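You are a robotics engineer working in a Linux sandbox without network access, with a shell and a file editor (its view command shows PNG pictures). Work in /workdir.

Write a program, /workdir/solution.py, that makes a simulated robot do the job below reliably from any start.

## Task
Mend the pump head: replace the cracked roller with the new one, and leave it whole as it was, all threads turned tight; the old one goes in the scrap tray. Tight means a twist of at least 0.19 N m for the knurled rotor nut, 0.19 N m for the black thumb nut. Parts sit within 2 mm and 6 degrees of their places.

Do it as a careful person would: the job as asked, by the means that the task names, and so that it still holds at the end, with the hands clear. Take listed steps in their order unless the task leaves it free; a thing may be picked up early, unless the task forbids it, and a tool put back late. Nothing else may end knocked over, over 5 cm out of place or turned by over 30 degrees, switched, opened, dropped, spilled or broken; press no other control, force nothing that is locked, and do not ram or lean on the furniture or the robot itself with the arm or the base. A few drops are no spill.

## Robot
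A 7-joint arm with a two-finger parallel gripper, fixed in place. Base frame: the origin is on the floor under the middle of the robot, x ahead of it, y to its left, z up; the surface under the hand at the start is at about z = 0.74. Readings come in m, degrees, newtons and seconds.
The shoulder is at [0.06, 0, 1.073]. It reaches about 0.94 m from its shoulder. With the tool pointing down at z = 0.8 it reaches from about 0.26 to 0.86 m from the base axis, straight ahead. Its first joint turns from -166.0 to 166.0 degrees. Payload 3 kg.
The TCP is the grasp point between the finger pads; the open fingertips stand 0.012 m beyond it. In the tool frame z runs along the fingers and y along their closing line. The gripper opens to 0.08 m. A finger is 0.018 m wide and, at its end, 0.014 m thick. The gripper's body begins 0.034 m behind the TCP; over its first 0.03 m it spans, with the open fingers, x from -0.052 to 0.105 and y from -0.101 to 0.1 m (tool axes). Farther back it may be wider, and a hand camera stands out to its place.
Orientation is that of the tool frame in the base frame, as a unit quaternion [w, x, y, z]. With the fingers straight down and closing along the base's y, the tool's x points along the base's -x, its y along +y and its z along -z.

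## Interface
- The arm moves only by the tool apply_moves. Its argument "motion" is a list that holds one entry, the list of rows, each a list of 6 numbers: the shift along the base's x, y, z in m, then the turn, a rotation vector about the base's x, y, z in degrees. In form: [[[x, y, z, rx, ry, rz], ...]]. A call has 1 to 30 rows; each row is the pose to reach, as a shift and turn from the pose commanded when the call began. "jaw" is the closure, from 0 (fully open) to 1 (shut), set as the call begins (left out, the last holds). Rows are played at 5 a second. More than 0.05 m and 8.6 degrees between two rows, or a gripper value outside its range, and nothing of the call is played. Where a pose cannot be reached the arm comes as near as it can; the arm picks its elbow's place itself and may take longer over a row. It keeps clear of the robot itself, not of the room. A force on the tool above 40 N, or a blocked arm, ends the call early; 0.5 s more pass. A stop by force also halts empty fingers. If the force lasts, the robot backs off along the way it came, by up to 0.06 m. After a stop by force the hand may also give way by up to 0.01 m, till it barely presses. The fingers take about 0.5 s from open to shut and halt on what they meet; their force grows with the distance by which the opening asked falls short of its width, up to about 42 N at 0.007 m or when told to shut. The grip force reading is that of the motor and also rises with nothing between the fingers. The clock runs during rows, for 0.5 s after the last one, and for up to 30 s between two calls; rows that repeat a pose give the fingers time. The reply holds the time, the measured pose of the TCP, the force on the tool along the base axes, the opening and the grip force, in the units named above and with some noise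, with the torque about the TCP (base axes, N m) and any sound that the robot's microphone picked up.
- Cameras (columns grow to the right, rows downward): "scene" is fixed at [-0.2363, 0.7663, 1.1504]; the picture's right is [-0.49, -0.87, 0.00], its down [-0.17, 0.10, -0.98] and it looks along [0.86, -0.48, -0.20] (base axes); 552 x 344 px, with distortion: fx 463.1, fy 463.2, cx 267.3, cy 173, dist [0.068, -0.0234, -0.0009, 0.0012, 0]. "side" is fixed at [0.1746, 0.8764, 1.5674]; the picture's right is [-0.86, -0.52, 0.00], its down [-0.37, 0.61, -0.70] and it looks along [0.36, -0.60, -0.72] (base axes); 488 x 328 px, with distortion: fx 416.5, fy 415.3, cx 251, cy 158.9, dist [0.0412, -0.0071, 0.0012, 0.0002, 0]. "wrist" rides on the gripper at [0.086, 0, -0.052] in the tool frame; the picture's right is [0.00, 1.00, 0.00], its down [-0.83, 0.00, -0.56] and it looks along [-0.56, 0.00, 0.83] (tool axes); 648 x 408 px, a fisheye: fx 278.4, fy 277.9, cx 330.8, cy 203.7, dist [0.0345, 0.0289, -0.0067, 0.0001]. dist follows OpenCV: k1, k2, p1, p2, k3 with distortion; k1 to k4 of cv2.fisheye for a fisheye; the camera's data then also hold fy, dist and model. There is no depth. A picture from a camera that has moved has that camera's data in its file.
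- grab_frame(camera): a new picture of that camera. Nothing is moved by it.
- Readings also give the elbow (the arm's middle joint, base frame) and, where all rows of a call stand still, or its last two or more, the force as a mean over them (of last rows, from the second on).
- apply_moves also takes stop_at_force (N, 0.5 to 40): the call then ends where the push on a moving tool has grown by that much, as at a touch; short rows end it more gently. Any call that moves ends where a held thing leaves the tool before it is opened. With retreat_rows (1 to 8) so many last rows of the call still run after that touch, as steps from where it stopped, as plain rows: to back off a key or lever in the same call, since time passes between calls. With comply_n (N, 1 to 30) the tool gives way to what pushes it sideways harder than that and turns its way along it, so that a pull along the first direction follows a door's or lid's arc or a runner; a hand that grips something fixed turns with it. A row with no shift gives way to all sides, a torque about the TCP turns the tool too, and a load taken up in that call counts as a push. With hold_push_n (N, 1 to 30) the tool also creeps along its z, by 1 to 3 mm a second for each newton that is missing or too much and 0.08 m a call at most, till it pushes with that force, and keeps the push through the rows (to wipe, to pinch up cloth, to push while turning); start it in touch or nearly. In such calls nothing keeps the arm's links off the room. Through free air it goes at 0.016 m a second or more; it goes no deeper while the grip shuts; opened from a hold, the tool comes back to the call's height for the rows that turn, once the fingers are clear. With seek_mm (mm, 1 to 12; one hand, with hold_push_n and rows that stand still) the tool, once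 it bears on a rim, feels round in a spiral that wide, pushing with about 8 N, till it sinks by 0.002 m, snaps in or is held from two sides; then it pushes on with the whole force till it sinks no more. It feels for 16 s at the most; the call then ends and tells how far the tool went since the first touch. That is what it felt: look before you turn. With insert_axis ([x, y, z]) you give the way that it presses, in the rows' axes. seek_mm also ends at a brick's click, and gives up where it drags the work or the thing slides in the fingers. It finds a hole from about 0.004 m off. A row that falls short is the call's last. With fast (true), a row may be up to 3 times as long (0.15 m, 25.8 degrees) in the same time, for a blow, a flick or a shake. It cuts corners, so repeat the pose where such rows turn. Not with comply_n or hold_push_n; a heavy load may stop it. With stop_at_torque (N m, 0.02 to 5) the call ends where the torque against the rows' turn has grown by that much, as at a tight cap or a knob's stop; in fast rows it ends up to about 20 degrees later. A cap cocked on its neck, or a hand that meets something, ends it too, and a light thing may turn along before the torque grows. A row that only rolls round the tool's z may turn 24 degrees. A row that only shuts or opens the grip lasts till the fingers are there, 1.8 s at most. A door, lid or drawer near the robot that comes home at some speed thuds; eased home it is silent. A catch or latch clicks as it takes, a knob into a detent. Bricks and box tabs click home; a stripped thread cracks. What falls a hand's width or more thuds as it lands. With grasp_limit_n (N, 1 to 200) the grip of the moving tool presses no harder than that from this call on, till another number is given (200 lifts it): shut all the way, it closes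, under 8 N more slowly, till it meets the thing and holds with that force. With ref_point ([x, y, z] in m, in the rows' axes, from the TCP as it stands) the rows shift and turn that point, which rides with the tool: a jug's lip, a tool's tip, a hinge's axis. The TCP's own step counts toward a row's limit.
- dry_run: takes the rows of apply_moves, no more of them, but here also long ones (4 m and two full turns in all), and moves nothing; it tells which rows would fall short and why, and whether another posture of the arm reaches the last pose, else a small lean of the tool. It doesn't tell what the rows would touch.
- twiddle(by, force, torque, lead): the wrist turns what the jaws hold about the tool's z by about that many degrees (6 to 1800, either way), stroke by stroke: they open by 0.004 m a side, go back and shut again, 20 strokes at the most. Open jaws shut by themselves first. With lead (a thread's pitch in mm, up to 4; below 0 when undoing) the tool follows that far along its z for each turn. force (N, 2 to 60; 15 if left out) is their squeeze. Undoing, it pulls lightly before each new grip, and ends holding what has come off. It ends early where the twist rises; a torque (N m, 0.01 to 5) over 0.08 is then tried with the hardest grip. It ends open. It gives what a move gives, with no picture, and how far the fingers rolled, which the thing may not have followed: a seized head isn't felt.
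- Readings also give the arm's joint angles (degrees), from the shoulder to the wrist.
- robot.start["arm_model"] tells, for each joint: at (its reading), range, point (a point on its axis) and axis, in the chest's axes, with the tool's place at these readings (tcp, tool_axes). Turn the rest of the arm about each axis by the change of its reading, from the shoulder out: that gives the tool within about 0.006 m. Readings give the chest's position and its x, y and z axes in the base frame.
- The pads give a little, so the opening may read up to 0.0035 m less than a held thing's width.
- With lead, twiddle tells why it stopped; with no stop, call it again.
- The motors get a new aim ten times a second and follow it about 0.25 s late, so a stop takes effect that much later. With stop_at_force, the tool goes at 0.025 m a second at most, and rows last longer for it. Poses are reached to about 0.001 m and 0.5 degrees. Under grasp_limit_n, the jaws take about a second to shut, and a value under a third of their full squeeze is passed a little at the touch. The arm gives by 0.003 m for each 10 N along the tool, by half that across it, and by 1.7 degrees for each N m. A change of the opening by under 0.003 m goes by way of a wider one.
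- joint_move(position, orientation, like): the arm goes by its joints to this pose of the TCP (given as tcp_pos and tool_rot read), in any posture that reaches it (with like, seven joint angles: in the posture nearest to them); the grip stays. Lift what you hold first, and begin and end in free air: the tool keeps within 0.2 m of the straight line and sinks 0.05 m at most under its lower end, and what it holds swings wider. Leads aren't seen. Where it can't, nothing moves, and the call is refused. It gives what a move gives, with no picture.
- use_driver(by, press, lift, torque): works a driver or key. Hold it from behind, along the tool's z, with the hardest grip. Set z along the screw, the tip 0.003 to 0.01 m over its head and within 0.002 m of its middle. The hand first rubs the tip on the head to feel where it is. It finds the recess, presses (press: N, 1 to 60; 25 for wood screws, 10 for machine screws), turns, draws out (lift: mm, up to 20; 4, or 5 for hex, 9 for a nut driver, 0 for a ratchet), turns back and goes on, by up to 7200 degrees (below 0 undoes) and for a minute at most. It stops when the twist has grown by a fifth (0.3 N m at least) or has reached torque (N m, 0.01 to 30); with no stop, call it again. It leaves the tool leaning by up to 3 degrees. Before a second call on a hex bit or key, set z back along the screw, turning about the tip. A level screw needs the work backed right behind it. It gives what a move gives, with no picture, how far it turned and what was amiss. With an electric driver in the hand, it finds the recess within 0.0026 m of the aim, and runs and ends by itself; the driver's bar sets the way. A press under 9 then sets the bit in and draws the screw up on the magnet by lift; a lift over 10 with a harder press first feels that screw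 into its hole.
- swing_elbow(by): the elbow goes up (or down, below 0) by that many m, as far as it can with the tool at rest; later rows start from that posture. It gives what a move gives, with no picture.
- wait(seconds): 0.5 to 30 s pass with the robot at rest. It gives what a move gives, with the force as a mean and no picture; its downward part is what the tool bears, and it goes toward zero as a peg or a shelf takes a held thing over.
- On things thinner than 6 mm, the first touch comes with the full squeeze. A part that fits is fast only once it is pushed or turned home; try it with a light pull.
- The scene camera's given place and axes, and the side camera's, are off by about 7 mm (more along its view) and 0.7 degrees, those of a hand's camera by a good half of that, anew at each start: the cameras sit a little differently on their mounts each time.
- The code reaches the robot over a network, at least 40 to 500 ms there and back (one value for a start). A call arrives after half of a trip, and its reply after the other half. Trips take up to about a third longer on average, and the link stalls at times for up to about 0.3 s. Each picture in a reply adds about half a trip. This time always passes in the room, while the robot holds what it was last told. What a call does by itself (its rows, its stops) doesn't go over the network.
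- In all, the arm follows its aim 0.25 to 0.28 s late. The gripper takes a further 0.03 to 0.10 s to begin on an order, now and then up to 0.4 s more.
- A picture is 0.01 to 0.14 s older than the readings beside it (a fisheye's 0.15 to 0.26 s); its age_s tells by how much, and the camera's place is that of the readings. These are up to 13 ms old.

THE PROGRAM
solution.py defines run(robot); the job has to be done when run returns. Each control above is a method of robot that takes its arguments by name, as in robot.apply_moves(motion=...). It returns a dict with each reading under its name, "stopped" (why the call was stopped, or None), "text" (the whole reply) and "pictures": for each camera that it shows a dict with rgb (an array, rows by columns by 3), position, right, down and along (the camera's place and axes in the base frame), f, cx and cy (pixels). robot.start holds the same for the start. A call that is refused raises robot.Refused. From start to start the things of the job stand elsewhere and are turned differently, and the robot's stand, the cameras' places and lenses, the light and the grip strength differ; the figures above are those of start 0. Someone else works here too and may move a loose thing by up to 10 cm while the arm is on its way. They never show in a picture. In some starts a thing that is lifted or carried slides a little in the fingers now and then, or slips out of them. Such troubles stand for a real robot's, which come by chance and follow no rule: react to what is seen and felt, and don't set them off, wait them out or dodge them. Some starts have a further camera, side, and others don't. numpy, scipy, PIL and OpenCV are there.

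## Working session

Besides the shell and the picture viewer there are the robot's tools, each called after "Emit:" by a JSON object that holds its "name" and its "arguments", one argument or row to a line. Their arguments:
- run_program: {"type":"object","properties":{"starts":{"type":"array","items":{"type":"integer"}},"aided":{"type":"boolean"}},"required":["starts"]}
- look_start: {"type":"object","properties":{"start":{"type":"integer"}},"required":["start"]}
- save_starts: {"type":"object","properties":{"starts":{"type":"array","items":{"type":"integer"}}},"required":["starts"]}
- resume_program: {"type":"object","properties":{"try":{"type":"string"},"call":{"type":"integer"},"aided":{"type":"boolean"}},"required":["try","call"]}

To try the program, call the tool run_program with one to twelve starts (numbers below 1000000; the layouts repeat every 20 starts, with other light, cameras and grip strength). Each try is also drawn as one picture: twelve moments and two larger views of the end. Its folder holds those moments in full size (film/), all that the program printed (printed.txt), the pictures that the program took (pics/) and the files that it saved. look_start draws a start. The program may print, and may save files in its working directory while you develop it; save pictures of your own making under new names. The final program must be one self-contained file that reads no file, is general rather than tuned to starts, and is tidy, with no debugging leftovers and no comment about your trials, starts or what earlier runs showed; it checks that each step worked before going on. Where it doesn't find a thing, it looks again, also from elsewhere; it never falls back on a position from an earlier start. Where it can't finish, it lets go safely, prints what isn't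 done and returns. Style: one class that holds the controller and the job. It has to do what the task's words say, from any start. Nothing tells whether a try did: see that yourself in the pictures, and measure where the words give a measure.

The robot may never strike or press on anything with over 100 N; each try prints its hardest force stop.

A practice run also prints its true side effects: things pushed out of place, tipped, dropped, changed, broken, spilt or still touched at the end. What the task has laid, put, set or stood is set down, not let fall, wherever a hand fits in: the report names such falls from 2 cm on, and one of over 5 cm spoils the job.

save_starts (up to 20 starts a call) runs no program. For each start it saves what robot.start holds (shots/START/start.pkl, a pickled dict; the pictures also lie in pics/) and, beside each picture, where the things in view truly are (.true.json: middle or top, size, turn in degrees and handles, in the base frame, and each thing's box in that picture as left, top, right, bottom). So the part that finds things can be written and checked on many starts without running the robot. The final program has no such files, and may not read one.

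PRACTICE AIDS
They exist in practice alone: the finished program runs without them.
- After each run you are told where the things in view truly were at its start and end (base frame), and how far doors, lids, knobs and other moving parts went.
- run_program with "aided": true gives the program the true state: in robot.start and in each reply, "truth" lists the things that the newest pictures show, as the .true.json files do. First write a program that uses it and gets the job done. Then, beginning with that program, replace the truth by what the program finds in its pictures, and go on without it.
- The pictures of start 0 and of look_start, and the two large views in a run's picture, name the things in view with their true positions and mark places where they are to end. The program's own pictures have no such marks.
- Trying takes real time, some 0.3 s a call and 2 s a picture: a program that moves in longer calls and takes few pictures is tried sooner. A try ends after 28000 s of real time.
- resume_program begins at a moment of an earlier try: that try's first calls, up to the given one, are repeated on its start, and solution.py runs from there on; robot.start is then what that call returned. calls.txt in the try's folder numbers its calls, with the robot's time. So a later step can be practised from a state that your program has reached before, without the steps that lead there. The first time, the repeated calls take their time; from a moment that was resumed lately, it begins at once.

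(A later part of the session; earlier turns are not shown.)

```bash
cd /workdir && wc -l pump.py && sed -n 1,420p pump.py
```

```text
994 pump.py
"""Replace the cracked roller of the pump head.

Lengths are in mm and angles in degrees. A pose is (x, y, z, yaw) of the middle
of a thing's foot. The pump's frame has its origin under the rotor, u along the
line of the two posts and v toward the back.
"""
from types import SimpleNamespace

import cv2
import numpy as np
from scipy import ndimage
from scipy.optimize import least_squares
from scipy.spatial.transform import Rotation


class PumpHeadRepair:
    # Colour channels, as weights on red, green and blue.
    LIGHT = np.array([1, 1, 1]) / 3
    DARK = -LIGHT
    RED = np.array([1, -0.5, -0.5])
    TEAL = -RED
    BLUE = np.array([-1.0, 0, 1])
    YELLOW = np.array([0.5, 0.5, -1])

    UP = np.array([0, 0, 1.0])
    TABLE = 740            # nominal height, refined from the pictures
    CARRY = 215            # TCP height over the table that clears the pump
    HIGH = 330             # TCP height for wide views
    STRETCH = 770          # comfortable distance from the shoulder to the wrist
    FINGERTIP = 12.3       # beyond the TCP
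    ROLL_RANGE = (-200, 100)
    THREAD = 6.5           # turns, of 1 mm each, from a nut's seat to the end of its thread
    TIGHT = 0.29           # N m, with a margin over the 0.19 asked
    POST, STUD_TOP, SHAFT_TOP, PIN_TOP, PIN_CIRCLE = 69, 172.5, 132.7, 111.5, 26
    WIDE_VIEWS = ((0, -240), (-200, -20), (0, -20), (180, -20), (220, -220), (-280, -220))

    def __init__(self, robot):
        self.robot = robot
        self.held = None
        self.read(robot.start)
        self.aim, self.aim_rot, self.tilt = self.tcp, self.rot, np.zeros(3)
        self.shoulder = 1000 * np.add(robot.start["chest position"], robot.start["arm_model"]["point"][0])
        self.mount = np.zeros(6)
        self.pump = None
        self.tray = None
        self.leaflet = None
        self.describe_pump()
        self.describe_parts()

    # ---------------------------------------------------------------- shapes

    @staticmethod
    def place(pose, points):
        """Points of a thing's frame in the base frame."""
        c, s = np.cos(np.radians(pose[3])), np.sin(np.radians(pose[3]))
        return np.asarray(points, float) @ np.array([[c, s, 0], [-s, c, 0], [0, 0, 1]]) + pose[:3]

    @classmethod
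    def local(cls, pose, points):
        """Points of the base frame in a thing's frame."""
        return cls.place([0, 0, 0, -pose[3]], np.asarray(points, float) - pose[:3])

    @staticmethod
    def nearest(angle, to, period=360):
        return to + (angle - to + period / 2) % period - period / 2

    @staticmethod
    def ring(u, v, radius, low, high, count=40, arc=(0, 360)):
        """Outline of an upright cylinder: rows of point, outward normal, bottom and top."""
        angles = np.radians(np.linspace(*arc, count, endpoint=False))
        return np.array([[u + radius * c, v + radius * s, c, s, low, high]
                         for c, s in zip(np.cos(angles), np.sin(angles))])

    @staticmethod
    def box(u, v, half_u, half_v, low, high, corner, count=6):
        """Outline of the straight sides of an upright box, without its corners."""
        rows = []
        for sign in (-1, 1):
            for t in np.linspace(-1, 1, count):
                rows.append([u + sign * half_u, v + t * (half_v - corner), sign, 0, low, high])
                rows.append([u + t * (half_u - corner), v + sign * half_v, 0, sign, low, high])
        return np.array(rows)

    @classmethod
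    def disc(cls, *bands):
        """Marks (point and expected shade) on circles given as radius, count, height, shade."""
        return np.array([(u, v, height, shade) for radius, count, height, shade in bands
                         for u, v in cls.ring(0, 0, radius, 0, 0, count)[:, :2]])

    def describe_pump(self):
        """The look and the solid shape of the pump, the scrap tray's label and the leaflet."""
        both = (-1, 1)
        clamps = np.vstack([self.box(37 * s, -57, 8, 7, 74, 90, 1.5) for s in both])
        race = self.ring(0, 0, 55, 76, 90, 48, (-20, 205))
        heads = [self.ring(self.POST * s, 0, 12.8, 166, 174) for s in both] + [self.ring(0, 0, 11.7, 156.3, 169.5)]
        self.body_outline = [(np.vstack([clamps, race]), self.DARK)]
        self.heads_outline = [(np.vstack(heads), self.DARK)]

        marks = [(37 * s, -57, 84, 0) for s in both] * 2
        marks += [(u, v, 90, 0) for u, v in self.ring(0, 0, 50, 0, 0, 6, (-15, 237))[:, :2]]
        marks += [(78 * s, v, 74, 1) for s in both for v in (-64, -36, 62)]
        marks += [(u, -64, 74, 1) for u in (-62, -15, 0, 15, 62)] + [(50 * s, 64, 74, 1) for s in both]
        marks += [(u, -74, 50, 0) for u in (-60, -20, 20, 60)]
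        marks += [(112 * s, v, 0, 0.55) for s in both for v in (-60, 0)] + [(u, -115, 0, 0.55) for u in (-60, 0, 60)]
        self.body_marks = np.array(marks, float)
        self.pump_marks = np.array(marks + [(u, 0, 167, 0) for u in (-self.POST, 0, self.POST)] * 3, float)

        solids = [self.box(0, 0, 89, 74, 0, 74, 0, 24), clamps, race, self.ring(0, 0, 4, 0, self.SHAFT_TOP, 8)]
        solids += [self.ring(self.POST * s, 0, radius, 0, top, 16)
                   for s in both for radius, top in ((12, 148), (3, self.STUD_TOP))]
        self.pump_solid = np.vstack(solids)[:, [0, 1, 5]]

        label = [(u, 7 * s, 4, 1) for u in (-21, -7, 7, 21) for s in both]
        label += [(u, 17 * s, 4, 0) for u in (-30, -10, 10, 30) for s in both]
        self.label_marks = np.array(label + [(34 * r, 6 * s, 4, 0) for r in both for s in both], float)
        self.tray_solid = self.box(0, 0, 57, 42, 0, 22, 0, 14)[:, [0, 1, 5]]

        sheet = [(u, 0.47 * h, h, 1) for u in range(-200, 201, 40) for h in (6, 22)]
        sheet += [(u, v, 0, 0) for u in range(-200, 201, 40) for v in (-7, -16)]
        sheet += [(u * s, 0.47 * h, h, u < 210) for s in both for h in (22, 50, 80, 110) for u in (202, 220)]
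        self.leaflet_marks = np.array(sheet, float)
        self.leaflet_solid = np.array([(u, 0.47 * h, h) for u in range(-210, 211, 14) for h in range(0, 271, 10)])

    def describe_parts(self):
        """Each part: its measures, its seat in the pump's frame and how it shows in a picture."""
        def part(name, seat, spot, **shape):
            usual = dict(period=None, thread=False, floor=0.15, room=(42, 30), radius=14, wrist_floor=0)
            return SimpleNamespace(name=name, seat=np.array([*seat, 0.0]), spot=spot, pose=None, home=None, yaw=None,
                                   **{**usual, **shape})

        def bore(radius, height):
            return self.ring(0, 0, radius, height, height, 24), self.DARK

        def turned(rows, yaw):
            pose = [0, 0, 0, yaw]
            return np.c_[self.place(pose, rows[:, :3])[:, :2], self.place(pose, rows[:, 2:5])[:, :2], rows[:, 4:]]

        thumb_nut = dict(
            width=25.6, top=13, grip=16, entry=self.STUD_TOP, thread=True, channel=self.DARK,
            marks=self.disc((5, 8, 13, 1), (10, 12, 13, 1), (19, 16, 9, 0)),
            outline=[(self.ring(0, 0, 12.8, 5, 13), self.DARK)])
        spacer = dict(
            width=16, top=8, grip=15, entry=self.STUD_TOP, channel=self.BLUE,
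            marks=self.disc((5.8, 12, 8, 1), (14, 16, 4, 0)),
            outline=[(self.ring(0, 0, 8, 0, 8), self.BLUE)])
        roller = dict(
            width=22, top=26, grip=28, entry=self.PIN_TOP, channel=self.LIGHT + self.YELLOW, floor=0.05,
            marks=self.disc((0, 1, 26, -0.5), (1.5, 4, 26, -0.5), (6, 8, 26, 1), (8.5, 10, 26, 1), (14, 14, 26, 0)),
            outline=[(self.ring(0, 0, 10.9, 0, 26), None), bore(3.2, 26)])

        self.thumb_nuts = [part("thumb nut", (self.POST * s, 0, 161), (35 * s, -245), **thumb_nut) for s in (-1, 1)]
        self.spacers = [part("spacer", (self.POST * s, 0, 153), (140 + 35 * s, -245), **spacer) for s in (-1, 1)]
        self.new_roller = part("new roller", (0, 0, 78), (110, -175), **roller)
        self.old_roller = part("cracked roller", (0, 0, 78), (110, -175), **dict(
            roller, channel=self.YELLOW, floor=0.15, outline=[(self.ring(0, 0, 10.9, 0, 26), self.YELLOW)]))
        self.rotor_nut = part(
            "rotor nut", (0, 0, 121.5), (-45, -175), width=25.6, top=13, grip=18, entry=self.SHAFT_TOP, thread=True,
            wrist_floor=142.5, channel=self.LIGHT + 2 * self.YELLOW, floor=0.05,
            marks=self.disc((0, 1, 13, -0.5), (2.2, 6, 13, -0.5), (7, 10, 13, 1), (10, 12, 13, 1), (16, 14, 13, 0)),
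            outline=[(self.ring(0, 0, 12.7, 5, 13), None), bore(4.2, 13)])

        arm = self.box(25, 0, 9, 7, 0, 5, 3)
        arm = arm[arm[:, 2] >= 0]
        self.plate = part(
            "rotor plate", (0, 0, 104.5), (40, -175), width=26, top=17, grip=20, entry=self.SHAFT_TOP, period=120,
            room=(50, 48), radius=34, channel=self.RED,
            marks=self.disc((9, 6, 17, 1), (19, 3, 5, 1), (31, 3, 5, 1), (31, 3, 5, 1), (42, 12, 3, 0)),
            outline=[(np.vstack([turned(arm, yaw) for yaw in (0, 120, 240)]), self.RED),
                     (self.ring(0, 0, 4.4, 17, 17, 24), self.TEAL)])

        inside, outside = self.box(0, 0, 76, 48, 0, 3, 14, 5), self.box(0, 0, 91, 63, 0, 3, 28, 5)
        self.cover = part(
            "cover", (0, 0, 148), (-185, -215), width=23.4, top=22, grip=19.5, entry=self.STUD_TOP, period=180,
            room=(100, 70), radius=95, channel=self.TEAL, floor=0.02,
            marks=np.array([(u, v, 3, shade) for rows, shade in ((inside, 1), (outside, 0)) for u, v in rows[:, :2]]),
            outline=[(self.box(0, 0, 83, 55, 0, 5, 22, 12), 2 * self.TEAL + self.DARK / 2),
                     (self.ring(0, 0, 11.7, 8.3, 21.5, 60), self.DARK)])
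        self.parts = [*self.thumb_nuts, *self.spacers, self.cover, self.rotor_nut, self.plate,
                      self.old_roller, self.new_roller]

    # ---------------------------------------------------------------- seeing

    def prepare(self, name, picture):
        rgb = np.asarray(picture["rgb"], np.float32)
        axes = np.array([picture["right"], picture["down"], picture["along"]], float).T
        return dict(picture, rgb=rgb, log=np.log(rgb + 12), on_hand=name == "wrist", gap=self.gap,
                    axes=Rotation.from_matrix(axes).as_matrix(), eye=1000 * np.array(picture["position"], float))

    def look(self):
        """A picture of the hand camera, once the arm has come to rest."""
        self.pause()
        return self.prepare("wrist", self.robot.grab_frame(camera="wrist")["pictures"]["wrist"])

    def camera(self, view):
        if not view["on_hand"]:
            return view["eye"], view["axes"]
        return (view["eye"] + view["axes"] @ self.mount[:3],
                view["axes"] @ Rotation.from_rotvec(self.mount[3:], degrees=True).as_matrix())

    def project(self, view, points):
        """Pixels of points, and whether each is in the picture and clear of the hand."""
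        eye, axes = self.camera(view)
        x, y, z = np.moveaxis((points - eye) @ axes, -1, 0)
        k = view.get("dist", [0] * 5)
        if view.get("model") == "fisheye":
            radius = np.hypot(x, y) + 1e-9
            angle = np.arctan2(radius, z)
            scale = angle * np.polyval([*k[::-1], 1], angle ** 2) / radius
            a, b, seen = x * scale, y * scale, angle < 1.05
        else:
            x, y = x / np.maximum(z, 1), y / np.maximum(z, 1)
            square = x * x + y * y
            scale = np.polyval([k[4], k[1], k[0], 1], square)
            a = x * scale + 2 * k[2] * x * y + k[3] * (square + 2 * x * x)
            b = y * scale + 2 * k[3] * x * y + k[2] * (square + 2 * y * y)
            seen = (z > 1) & (square < 1)
        column, row = view["f"] * a + view["cx"], view.get("fy", view["f"]) * b + view["cy"]
        height, width = view["rgb"].shape[:2]
        seen &= (column > 2) & (column < width - 3) & (row > 2) & (row < height - 3)
        if view["on_hand"]:
            past_pad = abs(a) - view["gap"] / 200
            seen &= (b < 0.55) & ((b < 0.26) | (past_pad < -0.04) | (past_pad > b - 0.08))
        return np.stack([column, row], -1), seen

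    def sample(self, view, image, points):
        pixels, seen = self.project(view, points)
        values = cv2.remap(image, pixels.astype(np.float32), None, cv2.INTER_LINEAR)
        values[~seen] = np.nan
        return values

    def grid(self, pose, half, step):
        u, v = np.meshgrid(*[step * np.arange(-half, half + 1)] * 2)
        return self.place(pose, np.stack([u, v, 0 * u], -1))

    def match(self, view, marks, channel, floor, centre, reach, step, yaws=(0,)):
        """Correlate marks with the picture for each foot place round centre: scores and their poses."""
        half, pad = int(reach / step), int(np.hypot(marks[:, 0], marks[:, 1]).max() / step) + 1
        grid = self.grid([*centre[:3], 0], half + pad, step)
        image = cv2.GaussianBlur((view["log"] @ channel).astype(np.float32), (0, 0), 0.7)
        layers = {h: self.sample(view, image, grid + h * self.UP) for h in set(marks[:, 2])}
        wanted = ((marks[:, 3] - marks[:, 3].mean()) / marks[:, 3].std() / len(marks)).astype(np.float32)
        size = 2 * half + 1
        best, best_yaw = np.zeros((size, size)), np.zeros((size, size))
        for yaw in yaws:
            shifts = pad + np.round(self.place([0, 0, 0, yaw], marks[:, :3]) / step).astype(int)
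            stack = np.stack([layers[h][j:j + size, i:i + size] for (i, j, _), h in zip(shifts, marks[:, 2])])
            seen = np.isfinite(stack)
            stack[~seen] = 0
            count = seen.sum(0, dtype=np.float32) + 1e-6
            stack = (stack - stack.sum(0) / count) * seen
            score = np.tensordot(wanted, stack, 1) / np.sqrt((stack ** 2).sum(0) / count + floor ** 2)
            better = score > best
            best[better], best_yaw[better] = score[better], yaw
        return best, np.dstack([grid[pad:-pad, pad:-pad], best_yaw])

    @staticmethod
    def peaks(scores, poses, least, apart=30, most=12):
        """The best poses that score at least so much, best first."""
        scores, found = scores.copy(), []
        while scores.max() >= least and len(found) < most:
            pose = poses[np.unravel_index(scores.argmax(), scores.shape)]
            scores[np.linalg.norm(poses[..., :2] - pose[:2], axis=-1) < apart] = 0
            found.append(pose.copy())
        return found

    def edges(self, view, outline, channel, pose, reach):
        """The picture's edges within reach pixels of an outline, and how much of the outline is in view."""
        normals = self.place([0, 0, 0, pose[3]], outline[:, 2:5] * [1, 1, 0])
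        points = self.place(pose, outline[:, [0, 1, 5]])
        facing = ((self.camera(view)[0] - points) * normals).sum(1) > 0
        heights = np.where(facing, outline[:, 4], outline[:, 5])
        points[:, 2] = pose[2] + heights
        pixels, seen = self.project(view, points)
        tangent = self.project(view, points + 0.1 * np.cross(self.UP, normals))[0] - pixels
        across = tangent[:, ::-1] * [1, -1] / np.linalg.norm(tangent, axis=1)[:, None]
        across *= np.sign(((self.project(view, points + 0.1 * normals)[0] - pixels) * across).sum(1))[:, None]
        steps = np.arange(-reach - 3, reach + 3.1, 0.25)
        probes = (pixels[:, None] + steps[:, None] * across[:, None]).astype(np.float32)
        profile = cv2.remap(view["rgb"], probes, None, cv2.INTER_CUBIC, borderMode=cv2.BORDER_REPLICATE)
        drop = -4 * ndimage.gaussian_filter1d(profile, 2.8, axis=1, order=1)[:, 12:-12]
        drop = np.linalg.norm(drop, axis=2) / 1.7 if channel is None else drop @ channel
        peak = drop.argmax(1)
        found = seen & (drop.max(1) > 1.5) & (peak > 0) & (peak < drop.shape[1] - 1)
        return np.c_[outline[:, :4], heights, pixels + steps[12 + peak, None] * across, across][found], seen.sum()

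    def fit(self, views, model, pose, free, reaches=(6, 4, 2, 2), calibrate=False):
        """Fit outlines to edges by the free entries of pose, and by the camera's mount when calibrating.

        Gives the pose and the share of the outlines that lies on edges.
        """
        state = np.r_[pose, 0.0, self.mount]
        free = [*free, 4, *(range(5, 11) if calibrate else ())]

        def misfit(values):
            state[free] = values
            self.mount = state[5:].copy()
            gaps = []
            for view, e, _ in seen:
                points = self.place(state, np.c_[e[:, :2] + state[4] * e[:, 2:4], e[:, 4]])
                gaps.append(((self.project(view, points)[0] - e[:, 5:7]) * e[:, 7:]).sum(1))
            return np.concatenate([*gaps, 0.05 * (values - start), 3 * state[4:5]])

        for reach in reaches:
            seen = [(view, *self.edges(view, *piece, state[:4], reach)) for view in views for piece in model]
            start = state[free]
            gaps = misfit(least_squares(misfit, start, loss="cauchy", f_scale=reach / 5).x)[:-len(free) - 1]
        return state[:4], (abs(gaps) < 0.8).sum() / max(sum(count for *_, count in seen), 20)

    def bare_table(self, view, pose):
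        """Which cells of a 2 mm grid round pose belong to the largest plain stretch of table."""
        grid = self.grid(pose, 170, 2)
        flat = self.sample(view, cv2.GaussianBlur(view["log"], (0, 0), 0.8), grid)
        flat = np.dstack([0.55 * flat @ self.LIGHT, flat @ self.RED, flat @ self.BLUE])
        slope = np.hypot(*(ndimage.gaussian_filter(flat, (0.8, 0.8, 0), order=order, truncate=2.5)
                           for order in ((1, 0, 0), (0, 1, 0))))
        patches, _ = ndimage.label(ndimage.binary_opening(slope.max(2) < 0.02, iterations=2))
        return patches == np.bincount(patches.ravel(), minlength=2)[1:].argmax() + 1, grid

    # ---------------------------------------------------------------- moving

    def read(self, reply):
        """Take in the readings. Raises InterruptedError if the held part has left the fingers."""
        self.reply = reply
        self.tcp = 1000 * np.array(reply["tcp_pos"], float)
        self.rot = Rotation.from_quat(np.roll(reply["tool_rot"], -1))
        self.gap = 1000 * reply["grip_width"]
        self.roll = reply["joint angles"][6]
        if self.held and self.gap < self.held.width - 6:
            part, self.held = self.held, None
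            part.pose = np.r_[self.tcp[:2], self.pump[2:]]
            self.aim, self.aim_rot = self.tcp, self.rot
            raise InterruptedError(f"the {part.name} slipped out of the fingers")

    def pause(self):
        self.read(self.robot.wait(seconds=0.6))

    def play(self, rows, opening=None, **options):
        """Play rows and keep track of the commanded pose. Gives the reason of a stop, or None."""
        rows = np.array(rows, float)
        if opening is not None:
            options["jaw"] = 1 - opening / 80
        self.read(self.robot.apply_moves(motion=[(rows * [1e-3, 1e-3, 1e-3, 1, 1, 1]).tolist()], **options))
        lag = (Rotation.from_rotvec(rows[-1, 3:], degrees=True) * self.aim_rot * self.rot.inv()).as_rotvec(degrees=True)
        short = self.aim + rows[-1, :3] - self.tcp
        if self.reply["stopped"]:
            lag, short = lag * (abs(lag) < 0.5), short * (abs(short) < 1)
        self.aim = self.tcp + np.clip(short, -1, 1)
        self.aim_rot = Rotation.from_rotvec(np.clip(lag, -0.4, 0.4), degrees=True) * self.rot
        return self.reply["stopped"]

    @staticmethod
    def attitude(yaw, lean=0, side=0):
        """The tool pointing down with its camera toward yaw, leant about its y and x axes."""
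        return Rotation.from_euler("ZXY", [yaw, 180, lean], degrees=True) * Rotation.from_euler("x", side, degrees=True)

    def split(self, rot):
        """An attitude as the yaw of the upright tool and a tilt about a level axis."""
        axis = rot.apply(self.UP)
        tilt = np.cross(axis, self.UP)
        tilt *= np.degrees(np.arccos(np.clip(-axis[2], -1, 1))) / max(np.linalg.norm(tilt), 1e-9)
        x, y, _ = (Rotation.from_rotvec(-tilt, degrees=True) * rot).apply([1, 0, 0])
        return np.degrees(np.arctan2(y, x)), tilt

    def homeward(self, point):
        """The yaw from point toward the shoulder; the wrist's roll is zero at that yaw."""
        x, y = self.shoulder[:2] - point[:2]
        return np.degrees(np.arctan2(y, x))

    def go(self, path, rot=None, step=35, **options):
        """Move straight to a point, or along several, turning the way that keeps the wrist within its range."""
        path = np.vstack([self.aim, path])
        lengths = np.r_[0, np.cumsum(np.linalg.norm(np.diff(path, axis=0), axis=1) + 1e-9)]
        yaw, tilt = self.split(self.aim_rot)
        yaw, turn = self.nearest(yaw, self.homeward(path[0]) - self.roll), 0
        if rot is not None:
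            home = self.nearest(self.homeward(path[-1]), self.homeward(path[0]))
            goal_yaw, self.tilt = self.split(rot)
            turn = self.nearest(goal_yaw, home - np.mean(self.ROLL_RANGE)) - yaw
        tip = self.tilt - tilt
        count = int(max(lengths[-1] / step, np.hypot(turn, np.linalg.norm(tip)) / 8)) + 1
        shares = np.r_[np.arange(1, count + 1) / count, 1]
        for batch in np.array_split(shares, len(shares) // (21 if abs(turn) > 160 else 30) + 1):
            rows = []
            for share in batch:
                point = [np.interp(share * lengths[-1], lengths, axis) for axis in path.T]
                goal = Rotation.from_rotvec(tilt + share * tip, degrees=True) * self.attitude(yaw + share * turn)
                rows.append(np.r_[point - self.aim, (goal * self.aim_rot.inv()).as_rotvec(degrees=True)])
            stop = self.play(rows, **options)
            if stop:
                return stop
        return None

    def lower(self, z, step=5, force=4):
        """Go straight to height z, or till something is touched. Gives the reason of a stop, or None."""
        return self.go(np.r_[self.aim[:2], z], step=step, stop_at_force=force)

    def rise(self):
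        """Go straight up to the carrying height."""
        height = (self.TABLE if self.pump is None else self.pump[2]) + self.CARRY
        if self.tcp[2] < height - 5:
            self.go(np.r_[self.aim[:2], height], step=15 if self.held else 25)

    def travel(self, point, rot, height=CARRY, **options):
        """Go over everything to a height above point, or as near as the arm reaches."""
        self.rise()
        goal = np.r_[point[:2], self.pump[2] + height]
        wrist = goal - 207 * rot.apply(self.UP) - self.shoulder
        excess = np.hypot(*wrist[:2]) - np.sqrt((self.STRETCH + 25) ** 2 - wrist[2] ** 2)
        goal[:2] -= max(excess, 0) * wrist[:2] / np.hypot(*wrist[:2])
        self.expect_free(self.go(goal, rot, step=25 if self.held else 35, **options))

    def carry(self, point, rot):
        """Bring the held part over point, no higher than it and the hand need to pass over everything."""
        part = self.held
        things = np.vstack(self.obstacles(part))
        path = np.linspace(self.aim, point, 60)
        apart = np.linalg.norm(path[:, None, :2] - things[:, :2], axis=-1)
        hang = max(-self.rot.apply(part.offset)[2], self.FINGERTIP) + 12
        needs = [things[:, 2] + over - 2 * np.maximum(apart - radius, 0)
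                 for over, radius in ((hang, part.radius + 18), (-22, 125))]
```

```bash
cd /workdir && sed -n 420,1000p pump.py
```

```text
                 for over, radius in ((hang, part.radius + 18), (-22, 125))]
        path[:, 2] = np.maximum(np.max(needs, axis=(0, 2)), self.pump[2] + hang + 35)
        if path[0, 2] > self.aim[2] + 3:
            self.expect_free(self.go(path[0], step=15))
        self.expect_free(self.go(path[1:], rot, step=22))

    def expect_free(self, stop):
        if stop:
            self.pause()
            raise RuntimeError("the arm was stopped on its way: " + stop)

    def view_from(self, u, v, height=CARRY):
        """A picture from above a place in the pump's frame, with the camera on the robot's side."""
        self.travel(self.place(self.pump, [u, v, 0]), self.attitude(self.pump[3] - 90), height)
        return self.look()

    def view_over(self, pose):
        """A close picture of a place on the table, taken from well in front of the leaflets."""
        u, v, _ = self.local(self.pump, pose[:3])
        return self.view_from(u, min(v, 120))

    def align(self, point, tolerance=0.8, attempts=3):
        """Come closer to point, in x and y, than the motors' dead band, by stepping aside and back."""
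        for attempt in range(attempts):
            error = point[:2] - self.tcp[:2]
            if np.hypot(*error) < tolerance:
                return
            wrong = abs(error) > 0.6 * tolerance
            shift = np.r_[error * wrong * (0.8 if attempt == 0 or np.hypot(*error) > 1 else 0.4), 0, 0, 0, 0]
            aside = np.r_[wrong * (1.3 + 0.37 * (attempt % 3)) * (-1) ** attempt, 0, 0, 0, 0]
            if self.play([shift + aside, shift, shift], stop_at_force=5):
                return

    def turn_wrist(self, roll, pace=23.5, **options):
        """Roll the tool toward that angle of the last joint, after a still row for the fingers. Gives the turns."""
        yaw, before = self.split(self.rot)[0], self.roll
        turn = np.clip(self.roll - roll, -28 * pace, 28 * pace)
        count = int(abs(turn) / pace) + 1
        self.play([[0, 0, 0, 0, 0, turn * i / count] for i in range(count + 1)], **options)
        return abs(self.nearest(yaw - self.split(self.rot)[0], self.roll - before)) / 360

    def set_jaws(self, opening):
        self.play([[0] * 6] * 2, opening)

    # ---------------------------------------------------------------- planning

    def on_pump(self, seat):
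        return np.r_[self.place(self.pump, seat[:3]), self.pump[3] + seat[3]]

    def obstacles(self, part):
        """Points on everything that the hand has to keep clear of, thing by thing."""
        things = [self.place(self.pump, self.pump_solid)]
        if self.leaflet is not None:
            things.append(self.place(self.leaflet, self.leaflet_solid))
        if self.tray is not None:
            things.append(self.place(self.tray, self.tray_solid))
        for other in self.parts:
            if other is not part and other.pose is not None:
                radius = other.radius if other is self.plate else other.width / 2
                things.append(self.place(other.pose, self.ring(0, 0, radius, 0, other.top, 12)[:, [0, 1, 5]]))
        return things

    def stance(self, part, point, yaws, leans=(0,), shunned=()):
        """The yaw and lean with which the hand comes down on point with the most room and least effort."""
        half = part.width / 2 + 5
        # Boxes of the hand in the tool's frame: x from, x to, |y| from, |y| to, z up to.
        hand = np.array([(-9, 9, half, half + 14, 12), (-9, 9, half, half + 32, -12), (-30, 30, -1, 102, -34),
                         (-52, 0, -1, 20, -34), (67, 105, -1, 17, -34), (0, 67, -1, 10, -72), (-50, 50, -1, 50, -100)])
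        things = [thing[np.hypot(*(thing - point).T[:2]) < 220] - point for thing in self.obstacles(part)]
        things = [np.vstack([thing - drop * self.UP for drop in (0, 30, 60, 100)]) for thing in things if len(thing)]

        def room(points):
            x, y, z = points.T[..., None]
            return np.max([hand[:, 0] - x, x - hand[:, 1], hand[:, 2] - abs(y), abs(y) - hand[:, 3],
                           z - hand[:, 4]], axis=0).min()

        def cost(choice):
            yaw, lean = choice
            rot = self.attitude(yaw, lean)
            crowding = sum(max(12 - room(rot.inv().apply(thing)), 0) for thing in things)
            stretch = np.linalg.norm(point - 207 * rot.apply(self.UP) - self.shoulder)
            roll = self.nearest(self.homeward(point) - yaw, np.mean(self.ROLL_RANGE))
            return (10 * crowding + 3 * max(stretch - self.STRETCH, 0) + (40 + abs(lean)) * (lean != 0)
                    + 0.1 * abs(self.nearest(yaw - self.pump[3] + 90, 0))
                    + 1000 * (not self.ROLL_RANGE[0] < roll < self.ROLL_RANGE[1])
                    + sum(60 for bad in shunned if abs(self.nearest(yaw - bad, 0, 180)) < 25))

        return min(((yaw, lean) for yaw in yaws for lean in leans), key=cost)

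    def free_spot(self, part):
        """A pose on the bare table in front of the pump with room for the part and the fingers."""
        for u in (part.spot[0] / 2, -200, 200):
            centre = self.on_pump([u, -220, 0, 0])
            bare, grid = self.bare_table(self.view_from(u, -225), centre)
            fits = ndimage.minimum_filter(bare, (part.room[1], part.room[0]), mode="constant")
            where = self.local(self.pump, grid)
            fits &= (where[..., 1] < -165) & (np.linalg.norm(grid[..., :2] - self.shoulder[:2], axis=-1) > 310)
            for other in self.parts:
                if other is not part and other.pose is not None:
                    apart = abs(where - self.local(self.pump, other.pose[:3]))[..., :2]
                    fits &= (apart > np.add(part.room, other.room) - 22).any(-1)
            if fits.any():
                return np.r_[grid[fits][np.linalg.norm(where[fits][:, :2] - part.spot, axis=1).argmin()], self.pump[3]]
        raise RuntimeError(f"there is no free place for the {part.name}")

    # ---------------------------------------------------------------- finding

    def find_pump(self):
        """Find the pump roughly in whatever pictures there are, then closely from above."""
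        foot = np.r_[self.shoulder[:2], self.TABLE]
        views = [self.prepare(*item) for item in self.robot.start["pictures"].items()]
        bearing = self.homeward(self.tcp) + 180
        for swing in (0, -45, 45, -90, 90, None):
            maps = [self.match(view, self.pump_marks, self.LIGHT, 0.1, foot, 880, 6, range(0, 360, 10))
                    for view in views]
            poses = maps[0][1]
            votes = sum(np.maximum(ndimage.maximum_filter(scores, 9) - 0.5, 0) for scores, _ in maps)
            votes = ndimage.uniform_filter(votes, 5) * (abs(np.linalg.norm(poses[..., :3] - foot, axis=-1) - 620) < 260)
            for guess in self.peaks(votes, poses, 0.2, apart=150, most=2):
                rot = self.attitude(self.homeward(guess))
                self.go(guess[:3] + self.HIGH * self.UP + rot.apply([40, 0, 0]), rot, opening=36)
                found = self.peaks(*self.match(self.look(), self.pump_marks, self.LIGHT, 0.1, guess, 150, 2,
                                               range(0, 360, 4)), 0.75)
                if found and self.calibrate(found[0]):
                    return
            if swing is not None:
                self.go(self.place([*foot, bearing + swing], [340, 0, 420]), self.attitude(bearing + swing + 180))
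                views = [self.look()]
        raise RuntimeError("the pump was not found")

    def calibrate(self, guess):
        """Measure the pump's pose and the hand camera's mount together, from several sides."""
        self.pump = guess
        views = [self.view_from(0, -20, self.HIGH)]
        for u, v, height, yaw, side in ((0, 0, 215, -90, 0), (-28, 20, 238, -90, 20), (28, 20, 238, -90, -20),
                                        (10, 6, 260, -150, 0), (-10, 6, 260, -30, 0), (0, 25, 235, -90, 0)):
            self.travel(self.place(guess, [u, v, 0]), self.attitude(guess[3] + yaw, side=side), height)
            views.append(self.look())
        pose, _ = self.fit(views[:1], self.heads_outline, guess, (0, 1, 3), (8, 5, 3))
        pose, _ = self.fit(views, self.heads_outline, pose, (0, 1, 3), (16, 12, 8, 5), calibrate=True)
        pose, quality = self.fit(views, self.heads_outline + self.body_outline, pose, (0, 1, 2, 3), (4, 3, 2, 2),
                                 calibrate=True)
        self.pump = pose if quality > 0.6 else None
        if self.pump is None:
            self.mount = np.zeros(6)
        return self.pump is not None

    def track_pump(self):
        """Check that the pump still stands where it stood, and follow it if not. Gives the picture."""
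        for height in (self.CARRY, self.CARRY, self.HIGH, self.CARRY):
            view = self.view_from(0, 0, height)
            pose, quality = self.fit([view], self.body_outline, self.pump, (0, 1, 3), (4, 3, 2))
            if quality > 0.55 and height == self.CARRY:
                if np.hypot(*(pose - self.pump)[:2]) > 0.5 or abs(pose[3] - self.pump[3]) > 0.4:
                    self.pump = pose
                return view
            found = self.peaks(*self.match(view, self.body_marks, self.LIGHT, 0.1, self.pump, 130, 2,
                                           self.pump[3] + np.arange(-45, 46, 3)), 0.7)
            if found:
                self.pump = self.fit([view], self.body_outline, found[0], (0, 1, 3), (8, 5, 3, 2))[0]
        raise RuntimeError("the pump is no longer to be seen")

    def find_leaflet(self):
        """The leaflet that stands behind the pump, which the hand has to keep clear of."""
        scores, poses = self.match(self.view_from(-40, 80, self.HIGH), self.leaflet_marks, self.LIGHT, 0.05,
                                   self.place(self.pump, [0, 200, 0]), 300, 3, self.pump[3] + np.arange(-35, 36, 2))
        u, v, _ = self.local(self.pump, poses[..., :3]).T
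        self.leaflet = next(iter(self.peaks(scores * ((v > 80) & (abs(u) < 280)).T, poses, 0.5)), None)

    def labels(self, view, centre, reach):
        """Poses round centre at which the picture shows the scrap tray's label."""
        return self.peaks(*self.match(view, self.label_marks, self.YELLOW, 0.15, centre, reach, 3,
                                      range(0, 180, 10)), 0.78)

    def find_tray(self):
        """Find the scrap tray by its label and confirm it from straight above."""
        def guesses():
            if self.tray is not None:
                yield self.tray
            for u, v in self.WIDE_VIEWS[2:] + self.WIDE_VIEWS[:2]:
                yield from self.labels(self.view_from(u, v, self.HIGH), self.pump, 480)

        for guess in guesses():
            found = self.labels(self.view_over(guess), guess, 130)
            if found:
                self.tray = found[0]
                return
        raise RuntimeError("the scrap tray was not found")

    def candidates(self, view, part, centre, reach):
        """Poses on the table round centre at which the picture looks like the part, best first."""
        yaws = self.pump[3] + np.arange(0, part.period, 5) if part.period else (0,)
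        step = 3 if part.period else 1.5
        found = self.peaks(*self.match(view, part.marks, part.channel, part.floor, [*centre[:2], self.pump[2]],
                                       reach, step, yaws), 0.68)
        taken = [other.pose for other in self.parts if other is not part and other.pose is not None]
        return [pose for pose in found
                if (abs(self.local(self.pump, pose[:3])[:2]) > (95, 80)).any()
                and np.hypot(*(pose - self.pump)[:2]) < 480
                and np.hypot(*(pose[:2] - self.shoulder[:2])) < self.STRETCH + 110
                and (self.leaflet is None or (abs(self.local(self.leaflet, pose[:3])[:2] - (0, 300)) > (215, 305)).any())
                and all(np.hypot(*(pose - other)[:2]) > 15 for other in taken)]

    def sightings(self, part):
        """Poses at which the part is seen from close above, each with its picture.

        The place where it was last known comes first, then whatever wide views of the table suggest.
        """
        def guesses():
            if part.pose is not None:
                yield part.pose, 40
                yield part.pose, 150
            for u, v in self.WIDE_VIEWS:
                for pose in self.candidates(self.view_from(u, v, self.HIGH), part, self.pump, 480)[:2]:
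                    yield pose, 40

        for guess, reach in guesses():
            view = self.view_over(guess)
            for pose in self.candidates(view, part, guess, reach)[:3]:
                pose, quality = self.fit([view], part.outline, pose, (0, 1, 3) if part.period else (0, 1), (4, 3, 2))
                if quality > 0.5:
                    yield pose, view

    def find_rotor_angle(self):
        """The angle of the rotor, from the arms of its plate; it places the plate's seat."""
        for v in (0, 25, -20):
            view = self.view_from(0, v)
            found = self.peaks(*self.match(view, self.plate.marks, self.RED, 0.15, self.on_pump(self.plate.seat), 4,
                                           1, self.pump[3] + np.arange(0, 120, 3)), 0.6)
            if found:
                pose, quality = self.fit([view], self.plate.outline[:1],
                                         np.r_[self.on_pump(self.plate.seat)[:3], found[0][3]], (0, 1, 3), (4, 3, 2))
                if quality > 0.45:
                    self.plate.seat[3] = pose[3] - self.pump[3]
                    return
        raise RuntimeError("the rotor plate was not recognised")

    def find_cracked_roller(self):
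        """The seat of the cracked roller: it is discoloured, the sound ones are pale."""
        pins = [self.place([0, 0, 0, self.plate.seat[3] + turn], [self.PIN_CIRCLE, 0, 0]) for turn in (0, 120, 240)]
        face = self.ring(0, 0, 7, 0, 104, 24)[:, [0, 1, 5]]
        for v in (25, 0, -20):
            view = self.view_from(0, v)
            points = self.place(self.pump, [pin + face for pin in pins])
            tint = np.nanmedian(self.sample(view, view["log"], points) @ self.YELLOW, axis=1)
            order = np.argsort(tint)
            if tint[order[2]] - tint[order[1]] > 0.25:
                self.old_roller.seat[:2] = self.new_roller.seat[:2] = pins[order[2]][:2]
                rim = self.ring(0, 0, 11, 0, 104, 16)[:, [0, 1, 5]]
                self.pump_solid = np.vstack([self.pump_solid, pins[order[0]] + rim, pins[order[1]] + rim])
                return
        raise RuntimeError("no roller looks cracked")

    # ---------------------------------------------------------------- handling

    def grips(self, part):
        """Whether the shut fingers stand as far apart as the part is wide."""
        return -3.8 < self.gap - part.width < 1

    def grasp(self, part, point, rot):
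        """Lower the open fingers round a part till the TCP is at point, and shut them. False if they miss it."""
        above = point[2] + part.top - part.grip + self.FINGERTIP + 4
        if self.go(np.r_[point[:2], above], rot, step=4, stop_at_force=4):
            return False
        self.align(point)
        self.lower(point[2], step=3)
        if self.tcp[2] > point[2] + 2:
            return False
        self.set_jaws(0)
        if self.grips(part):
            return True
        self.release(part)
        return False

    def hold(self, part, pose, lean=0):
        """Note how the part at pose sits between the fingers, which have centred it."""
        part.offset = self.rot.inv().apply(pose[:3] - self.tcp) * [1, 0, 1]
        part.twist = self.split(self.rot)[0] - pose[3] if part.period else 0
        part.lean, part.pose, self.held = lean, None, part

    def tool_for(self, part, pose, yaw):
        """The TCP and attitude that put the held part's foot at pose."""
        rot = self.attitude(yaw, part.lean)
        return pose[:3] - rot.apply(part.offset), rot

    def release(self, part):
        self.held = None
        self.set_jaws(part.width + 10)

    def seat_yaw(self, part):
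        """The tool's yaw for working at the part's seat; down between the posts the hand needs room."""
        if part.yaw is None:
            point = self.on_pump(part.seat)[:3] + part.grip * self.UP
            yaws = (-90,) if part.seat[2] + part.grip + 36 > self.STUD_TOP else range(0, 360, 15)
            part.yaw = self.stance(part, point, self.pump[3] + np.array(yaws))[0] - self.pump[3]
        return self.pump[3] + part.yaw

    def feel(self, part):
        """Press lightly on the part at its seat: how far its top stands too high, or None if it is missing."""
        self.track_pump()
        pose = self.on_pump(part.seat)
        touch = pose[2] + part.top + self.FINGERTIP
        self.travel(pose, self.attitude(self.seat_yaw(part)), opening=12 if part is self.plate else 10)
        clear = self.pump[2] + part.entry + part.top + self.FINGERTIP + 5
        self.go(np.r_[pose[:2], clear], step=10)
        self.align(pose)
        felt = self.lower(touch + 3, step=3, force=5) or self.lower(touch - 4, step=1.2, force=4)
        excess = self.tcp[2] - touch
        self.rise()
        return excess if felt else None

    def take_off(self, part, raised=0):
        """Grip the part at its seat, or so much above, undo it if it is a nut, and lift it off its pin."""
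        self.track_pump()
        pose = self.on_pump(part.seat) + [0, 0, raised, 0]
        point = np.r_[pose[:2], max(pose[2] + part.grip, self.pump[2] + part.wrist_floor)]
        rot = self.attitude(self.seat_yaw(part))
        self.travel(point, rot, opening=part.width + 10)
        if not self.grasp(part, point, rot):
            return False
        foot = self.unscrew(part, raised) if part.thread else pose[2]
        if foot is None:
            self.release(part)
            return False
        pose[2] = foot
        self.hold(part, pose)
        free = self.tcp[2] + self.pump[2] + part.entry - pose[2] + 5
        for force in (10, 15, 20):
            if not self.lower(free, step=3, force=force):
                return True
            self.align(self.tool_for(part, pose, self.split(self.rot)[0])[0])
        self.release(part)
        return False

    def regrip(self, part, turns_out, roll):
        """Open, follow a nut that stands so many turns above its seat and roll the wrist back."""
        seat = self.on_pump(part.seat)
        height = seat[2] + np.clip(turns_out, 0, self.THREAD) + part.grip - 1
        self.held = None
        self.go(np.r_[seat[:2], max(height, self.pump[2] + part.wrist_floor)], opening=part.width + 9)
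        self.turn_wrist(roll)

    def unscrew(self, part, turns):
        """Turn the gripped nut off stroke by stroke. Gives the height of its foot once it is free, else None."""
        for _ in range(14):
            turns += self.turn_wrist(self.ROLL_RANGE[0], opening=0)
            if not self.grips(part):
                return None
            if turns > self.THREAD - 0.7:
                start = self.tcp[2]
                self.lower(start + 6, step=2, force=7)
                if self.tcp[2] > start + 2 and self.grips(part):
                    return self.on_pump(part.seat)[2] + min(turns, self.THREAD) + self.tcp[2] - start
            self.regrip(part, turns, self.ROLL_RANGE[1])
        return None

    def screw_on(self, part):
        """Run the gripped nut down its thread and tighten it. False if it never gets tight."""
        turns = 0
        for stroke in range(14):
            push = dict(hold_push_n=4) if stroke < 2 or (stroke % 3 == 2 and turns > self.THREAD) else {}
            turns += self.turn_wrist(self.ROLL_RANGE[1], 23.5 if turns < self.THREAD - 1.6 else 12, opening=0,
                                     stop_at_torque=0.15, **push)
            if not self.grips(part):
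                return False
            if self.reply["stopped"] and self.tighten():
                return True
            self.regrip(part, self.THREAD - turns, self.ROLL_RANGE[0])
        return False

    def tighten(self):
        """Turn on in small steps till the two highest torques read reach the aim. False if they never do."""
        torques = [0, 0]
        while np.mean(sorted(torques)[-2:]) < self.TIGHT:
            if self.roll > self.ROLL_RANGE[1] or len(torques) > 24:
                return False
            self.play([[0, 0, 0, 0, 0, -4]])
            torques.append(self.reply["moment"][2])
        return True

    def pinned(self):
        """Whether something keeps the held part from moving sideways, either way."""
        here = self.aim
        stops = [self.go(here + self.rot.apply([0, 2.5 * side, 0]), step=1, stop_at_force=3) for side in (1, -1)]
        self.go(here)
        return all(stops)

    def insert(self, part):
        """Thread the held part onto its pin and lower it till it rests. False if it does not go on."""
        pose, yaw = self.on_pump(part.seat), self.seat_yaw(part)
        if part.thread:
            yaw = self.homeward(pose) + 175
        elif part.period:
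            yaw = self.nearest(pose[3] + part.twist, yaw, part.period)
        point, rot = self.tool_for(part, pose, yaw)
        entry = point[2] + part.entry - part.seat[2]
        rest = point[2] + 3 + self.THREAD * part.thread
        self.carry(point, rot)
        # The cover would tilt and jam if it felt for its two studs, so it is aimed anew instead.
        for shift in (0, 0.5, -0.5, 0) if part is self.cover else (0,):
            aim = point + rot.apply([shift, 0, 0])
            if not self.go(np.r_[aim[:2], entry + 3], step=3, stop_at_force=4):
                self.align(aim, 0.5, 7 if part is self.cover else 2)
                self.lower(point[2] - 4, step=1.5, force=4)
            if self.tcp[2] < entry - 4:
                break
        for attempt in range(4):
            on_pin = self.tcp[2] < entry - 5
            if self.tcp[2] < rest or not on_pin and part is self.cover:
                break
            if on_pin and (attempt % 2 == 0 or part is self.cover):
                rocking = np.array([0, 1, 2, 3, 1, -1, -3, -2, -1, 0]) * (part is self.plate and attempt > 0)
                self.play([[0, 0, 0, 0, 0, turn] for turn in rocking], hold_push_n=6)
            else:
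                self.play([[0] * 6] * 5, hold_push_n=8, seek_mm=3)
                if part.thread and self.tcp[2] > rest and self.pinned():
                    return True
        return self.tcp[2] < max(rest, entry - 5)

    def put_down(self, point):
        """Lower the held part till it touches, and let go if the TCP is then about at point."""
        touched = self.go(point + 9 * self.UP, step=4, stop_at_force=4) or self.lower(point[2] - 9, step=1.5, force=3)
        landed = touched and self.tcp[2] < point[2] + 10
        if landed:
            self.release(self.held)
        return landed

    def park(self):
        """Set the held part down on the bare table."""
        part, yaw = self.held, self.pump[3] - 90
        for _ in range(4):
            pose = np.r_[part.home[:3], yaw - part.twist]
            point, rot = self.tool_for(part, pose, yaw)
            self.carry(point, rot)
            if self.put_down(point):
                part.pose = pose
                return
            part.spot = (part.spot[0] + 70, part.spot[1])
            part.home = self.free_spot(part)
        raise RuntimeError(f"the {part.name} could not be set down")

    def discard(self):
        """Stand the held part in the scrap tray."""
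        part, shunned = self.held, []
        for _ in range(5):
            pose = self.tray + [0, 0, 4, 0]
            yaw, part.lean = self.stance(part, pose[:3] + part.grip * self.UP, self.pump[3] + np.arange(0, 360, 15),
                                         (0, -8, -15, 10), shunned)
            point, rot = self.tool_for(part, pose, yaw)
            self.carry(point, rot)
            if self.labels(self.look(), self.tray, 12):
                if self.put_down(point):
                    part.pose = pose
                    return
                shunned.append(yaw)
            self.find_tray()
        raise RuntimeError(f"the {part.name} could not be put in the scrap tray")

    def approach(self, part, shunned):
        """Find the part on the table and hover close over it. Gives its pose and the tool's yaw and lean."""
        for rough, view in self.sightings(part):
            if part.period:
                rough[3] = self.nearest(rough[3], part.pose[3], part.period)
                yaws = rough[3] + self.seat_yaw(part) - self.on_pump(part.seat)[3] + np.arange(0, 360, part.period)
            else:
                yaws = self.pump[3] + np.arange(0, 360, 15)
            yaw, lean = self.stance(part, rough[:3] + part.grip * self.UP, yaws, (0, -8, -15, 10, 20, 30), shunned)
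            if lean or part.home is None:
                part.home = self.free_spot(part)
            self.travel(rough, self.attitude(yaw, lean), opening=part.width + 10)
            self.go(rough[:3] + (part.grip + 55) * self.UP, step=4.5, stop_at_force=4)
            free = (0, 1, 2, 3) if part.period else (0, 1, 2)
            pose, quality = self.fit([view, self.look()], part.outline, rough, free)
            if quality > 0.5 and -3 < pose[2] - self.pump[2] < 8:
                return pose, yaw + pose[3] - rough[3], lean
        raise RuntimeError(f"the {part.name} was not found")

    def pick_up(self, part):
        """Take the part from the table, upright in the hand."""
        shunned = []
        for _ in range(8):
            part.pose, yaw, lean = self.approach(part, shunned)
            if self.grasp(part, part.pose[:3] + (part.grip + abs(lean) / 10) * self.UP, self.attitude(yaw, lean)):
                self.hold(part, part.pose, lean)
                if not lean:
                    return
                self.park()
            else:
                shunned.append(yaw)
        raise RuntimeError(f"the {part.name} could not be picked up")

    # ---------------------------------------------------------------- the job

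    def remove(self, part):
        """Take a part off the pump. The cracked roller goes in the scrap tray, the others on the table."""
        if part is not self.old_roller:
            part.home = self.free_spot(part)
        raised = 0
        for _ in range(6):
            try:
                if raised is None:
                    self.pick_up(part)
                elif not self.take_off(part, raised):
                    raised = self.feel(part)
                    continue
                return self.discard() if part is self.old_roller else self.park()
            except InterruptedError as slip:
                print(slip)
                raised = self.feel(part)
        raise RuntimeError(f"the {part.name} could not be taken off")

    def install(self, part):
        """Put a part from the table on its seat, tight if it is a nut, and check its height there."""
        raised = None
        for _ in range(6):
            try:
                if raised is not None and self.take_off(part, raised):
                    self.park()
                self.pick_up(part)
                if not self.insert(part):
                    self.park()
                    raised = None
                    continue
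                fast = not part.thread or self.screw_on(part)
                self.release(part)
            except InterruptedError as slip:
                print(slip)
                fast = not part.thread
            raised = self.feel(part)
            if fast and raised is not None and -1.5 < raised < 1.9:
                part.pose = None
                return
        raise RuntimeError(f"the {part.name} could not be put in its place")

    def survey(self):
        """Find the pump and what stands round it."""
        self.find_pump()
        self.find_leaflet()
        self.find_tray()
        self.new_roller.pose, _ = next(self.sightings(self.new_roller), (None, None))
        if self.new_roller.pose is None:
            raise RuntimeError("the new roller was not found")

    def withdraw(self):
        """Set down whatever is still in the hand and lift the hand clear."""
        try:
            if self.held:
                self.park()
            self.rise()
            self.go(np.r_[self.aim[:2], max(self.aim[2], self.TABLE + self.HIGH)])
        except (RuntimeError, InterruptedError, self.robot.Refused) as trouble:
            print("While withdrawing:", trouble)

    def run(self):
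        outer = [*self.thumb_nuts, *self.spacers, self.cover, self.rotor_nut]
        steps = [("find the pump, the scrap tray and the new roller", self.survey)]
        steps += [(f"take off the {part.name}", self.remove, part) for part in outer]
        steps += [("find the rotor's angle", self.find_rotor_angle),
                  ("take off the rotor plate", self.remove, self.plate),
                  ("find the cracked roller", self.find_cracked_roller),
                  ("put the cracked roller in the scrap tray", self.remove, self.old_roller)]
        steps += [(f"fit the {part.name}", self.install, part) for part in (self.new_roller, self.plate, *outer[::-1])]
        try:
            while steps:
                _, action, *arguments = steps[0]
                action(*arguments)
                del steps[0]
            print("The pump head is mended.")
        except (RuntimeError, InterruptedError, self.robot.Refused) as trouble:
            print(f"Stopped: {trouble}. Not done: " + "; ".join(step[0] for step in steps) + ".")
        self.withdraw()


def run(robot):
    PumpHeadRepair(robot).run()
```

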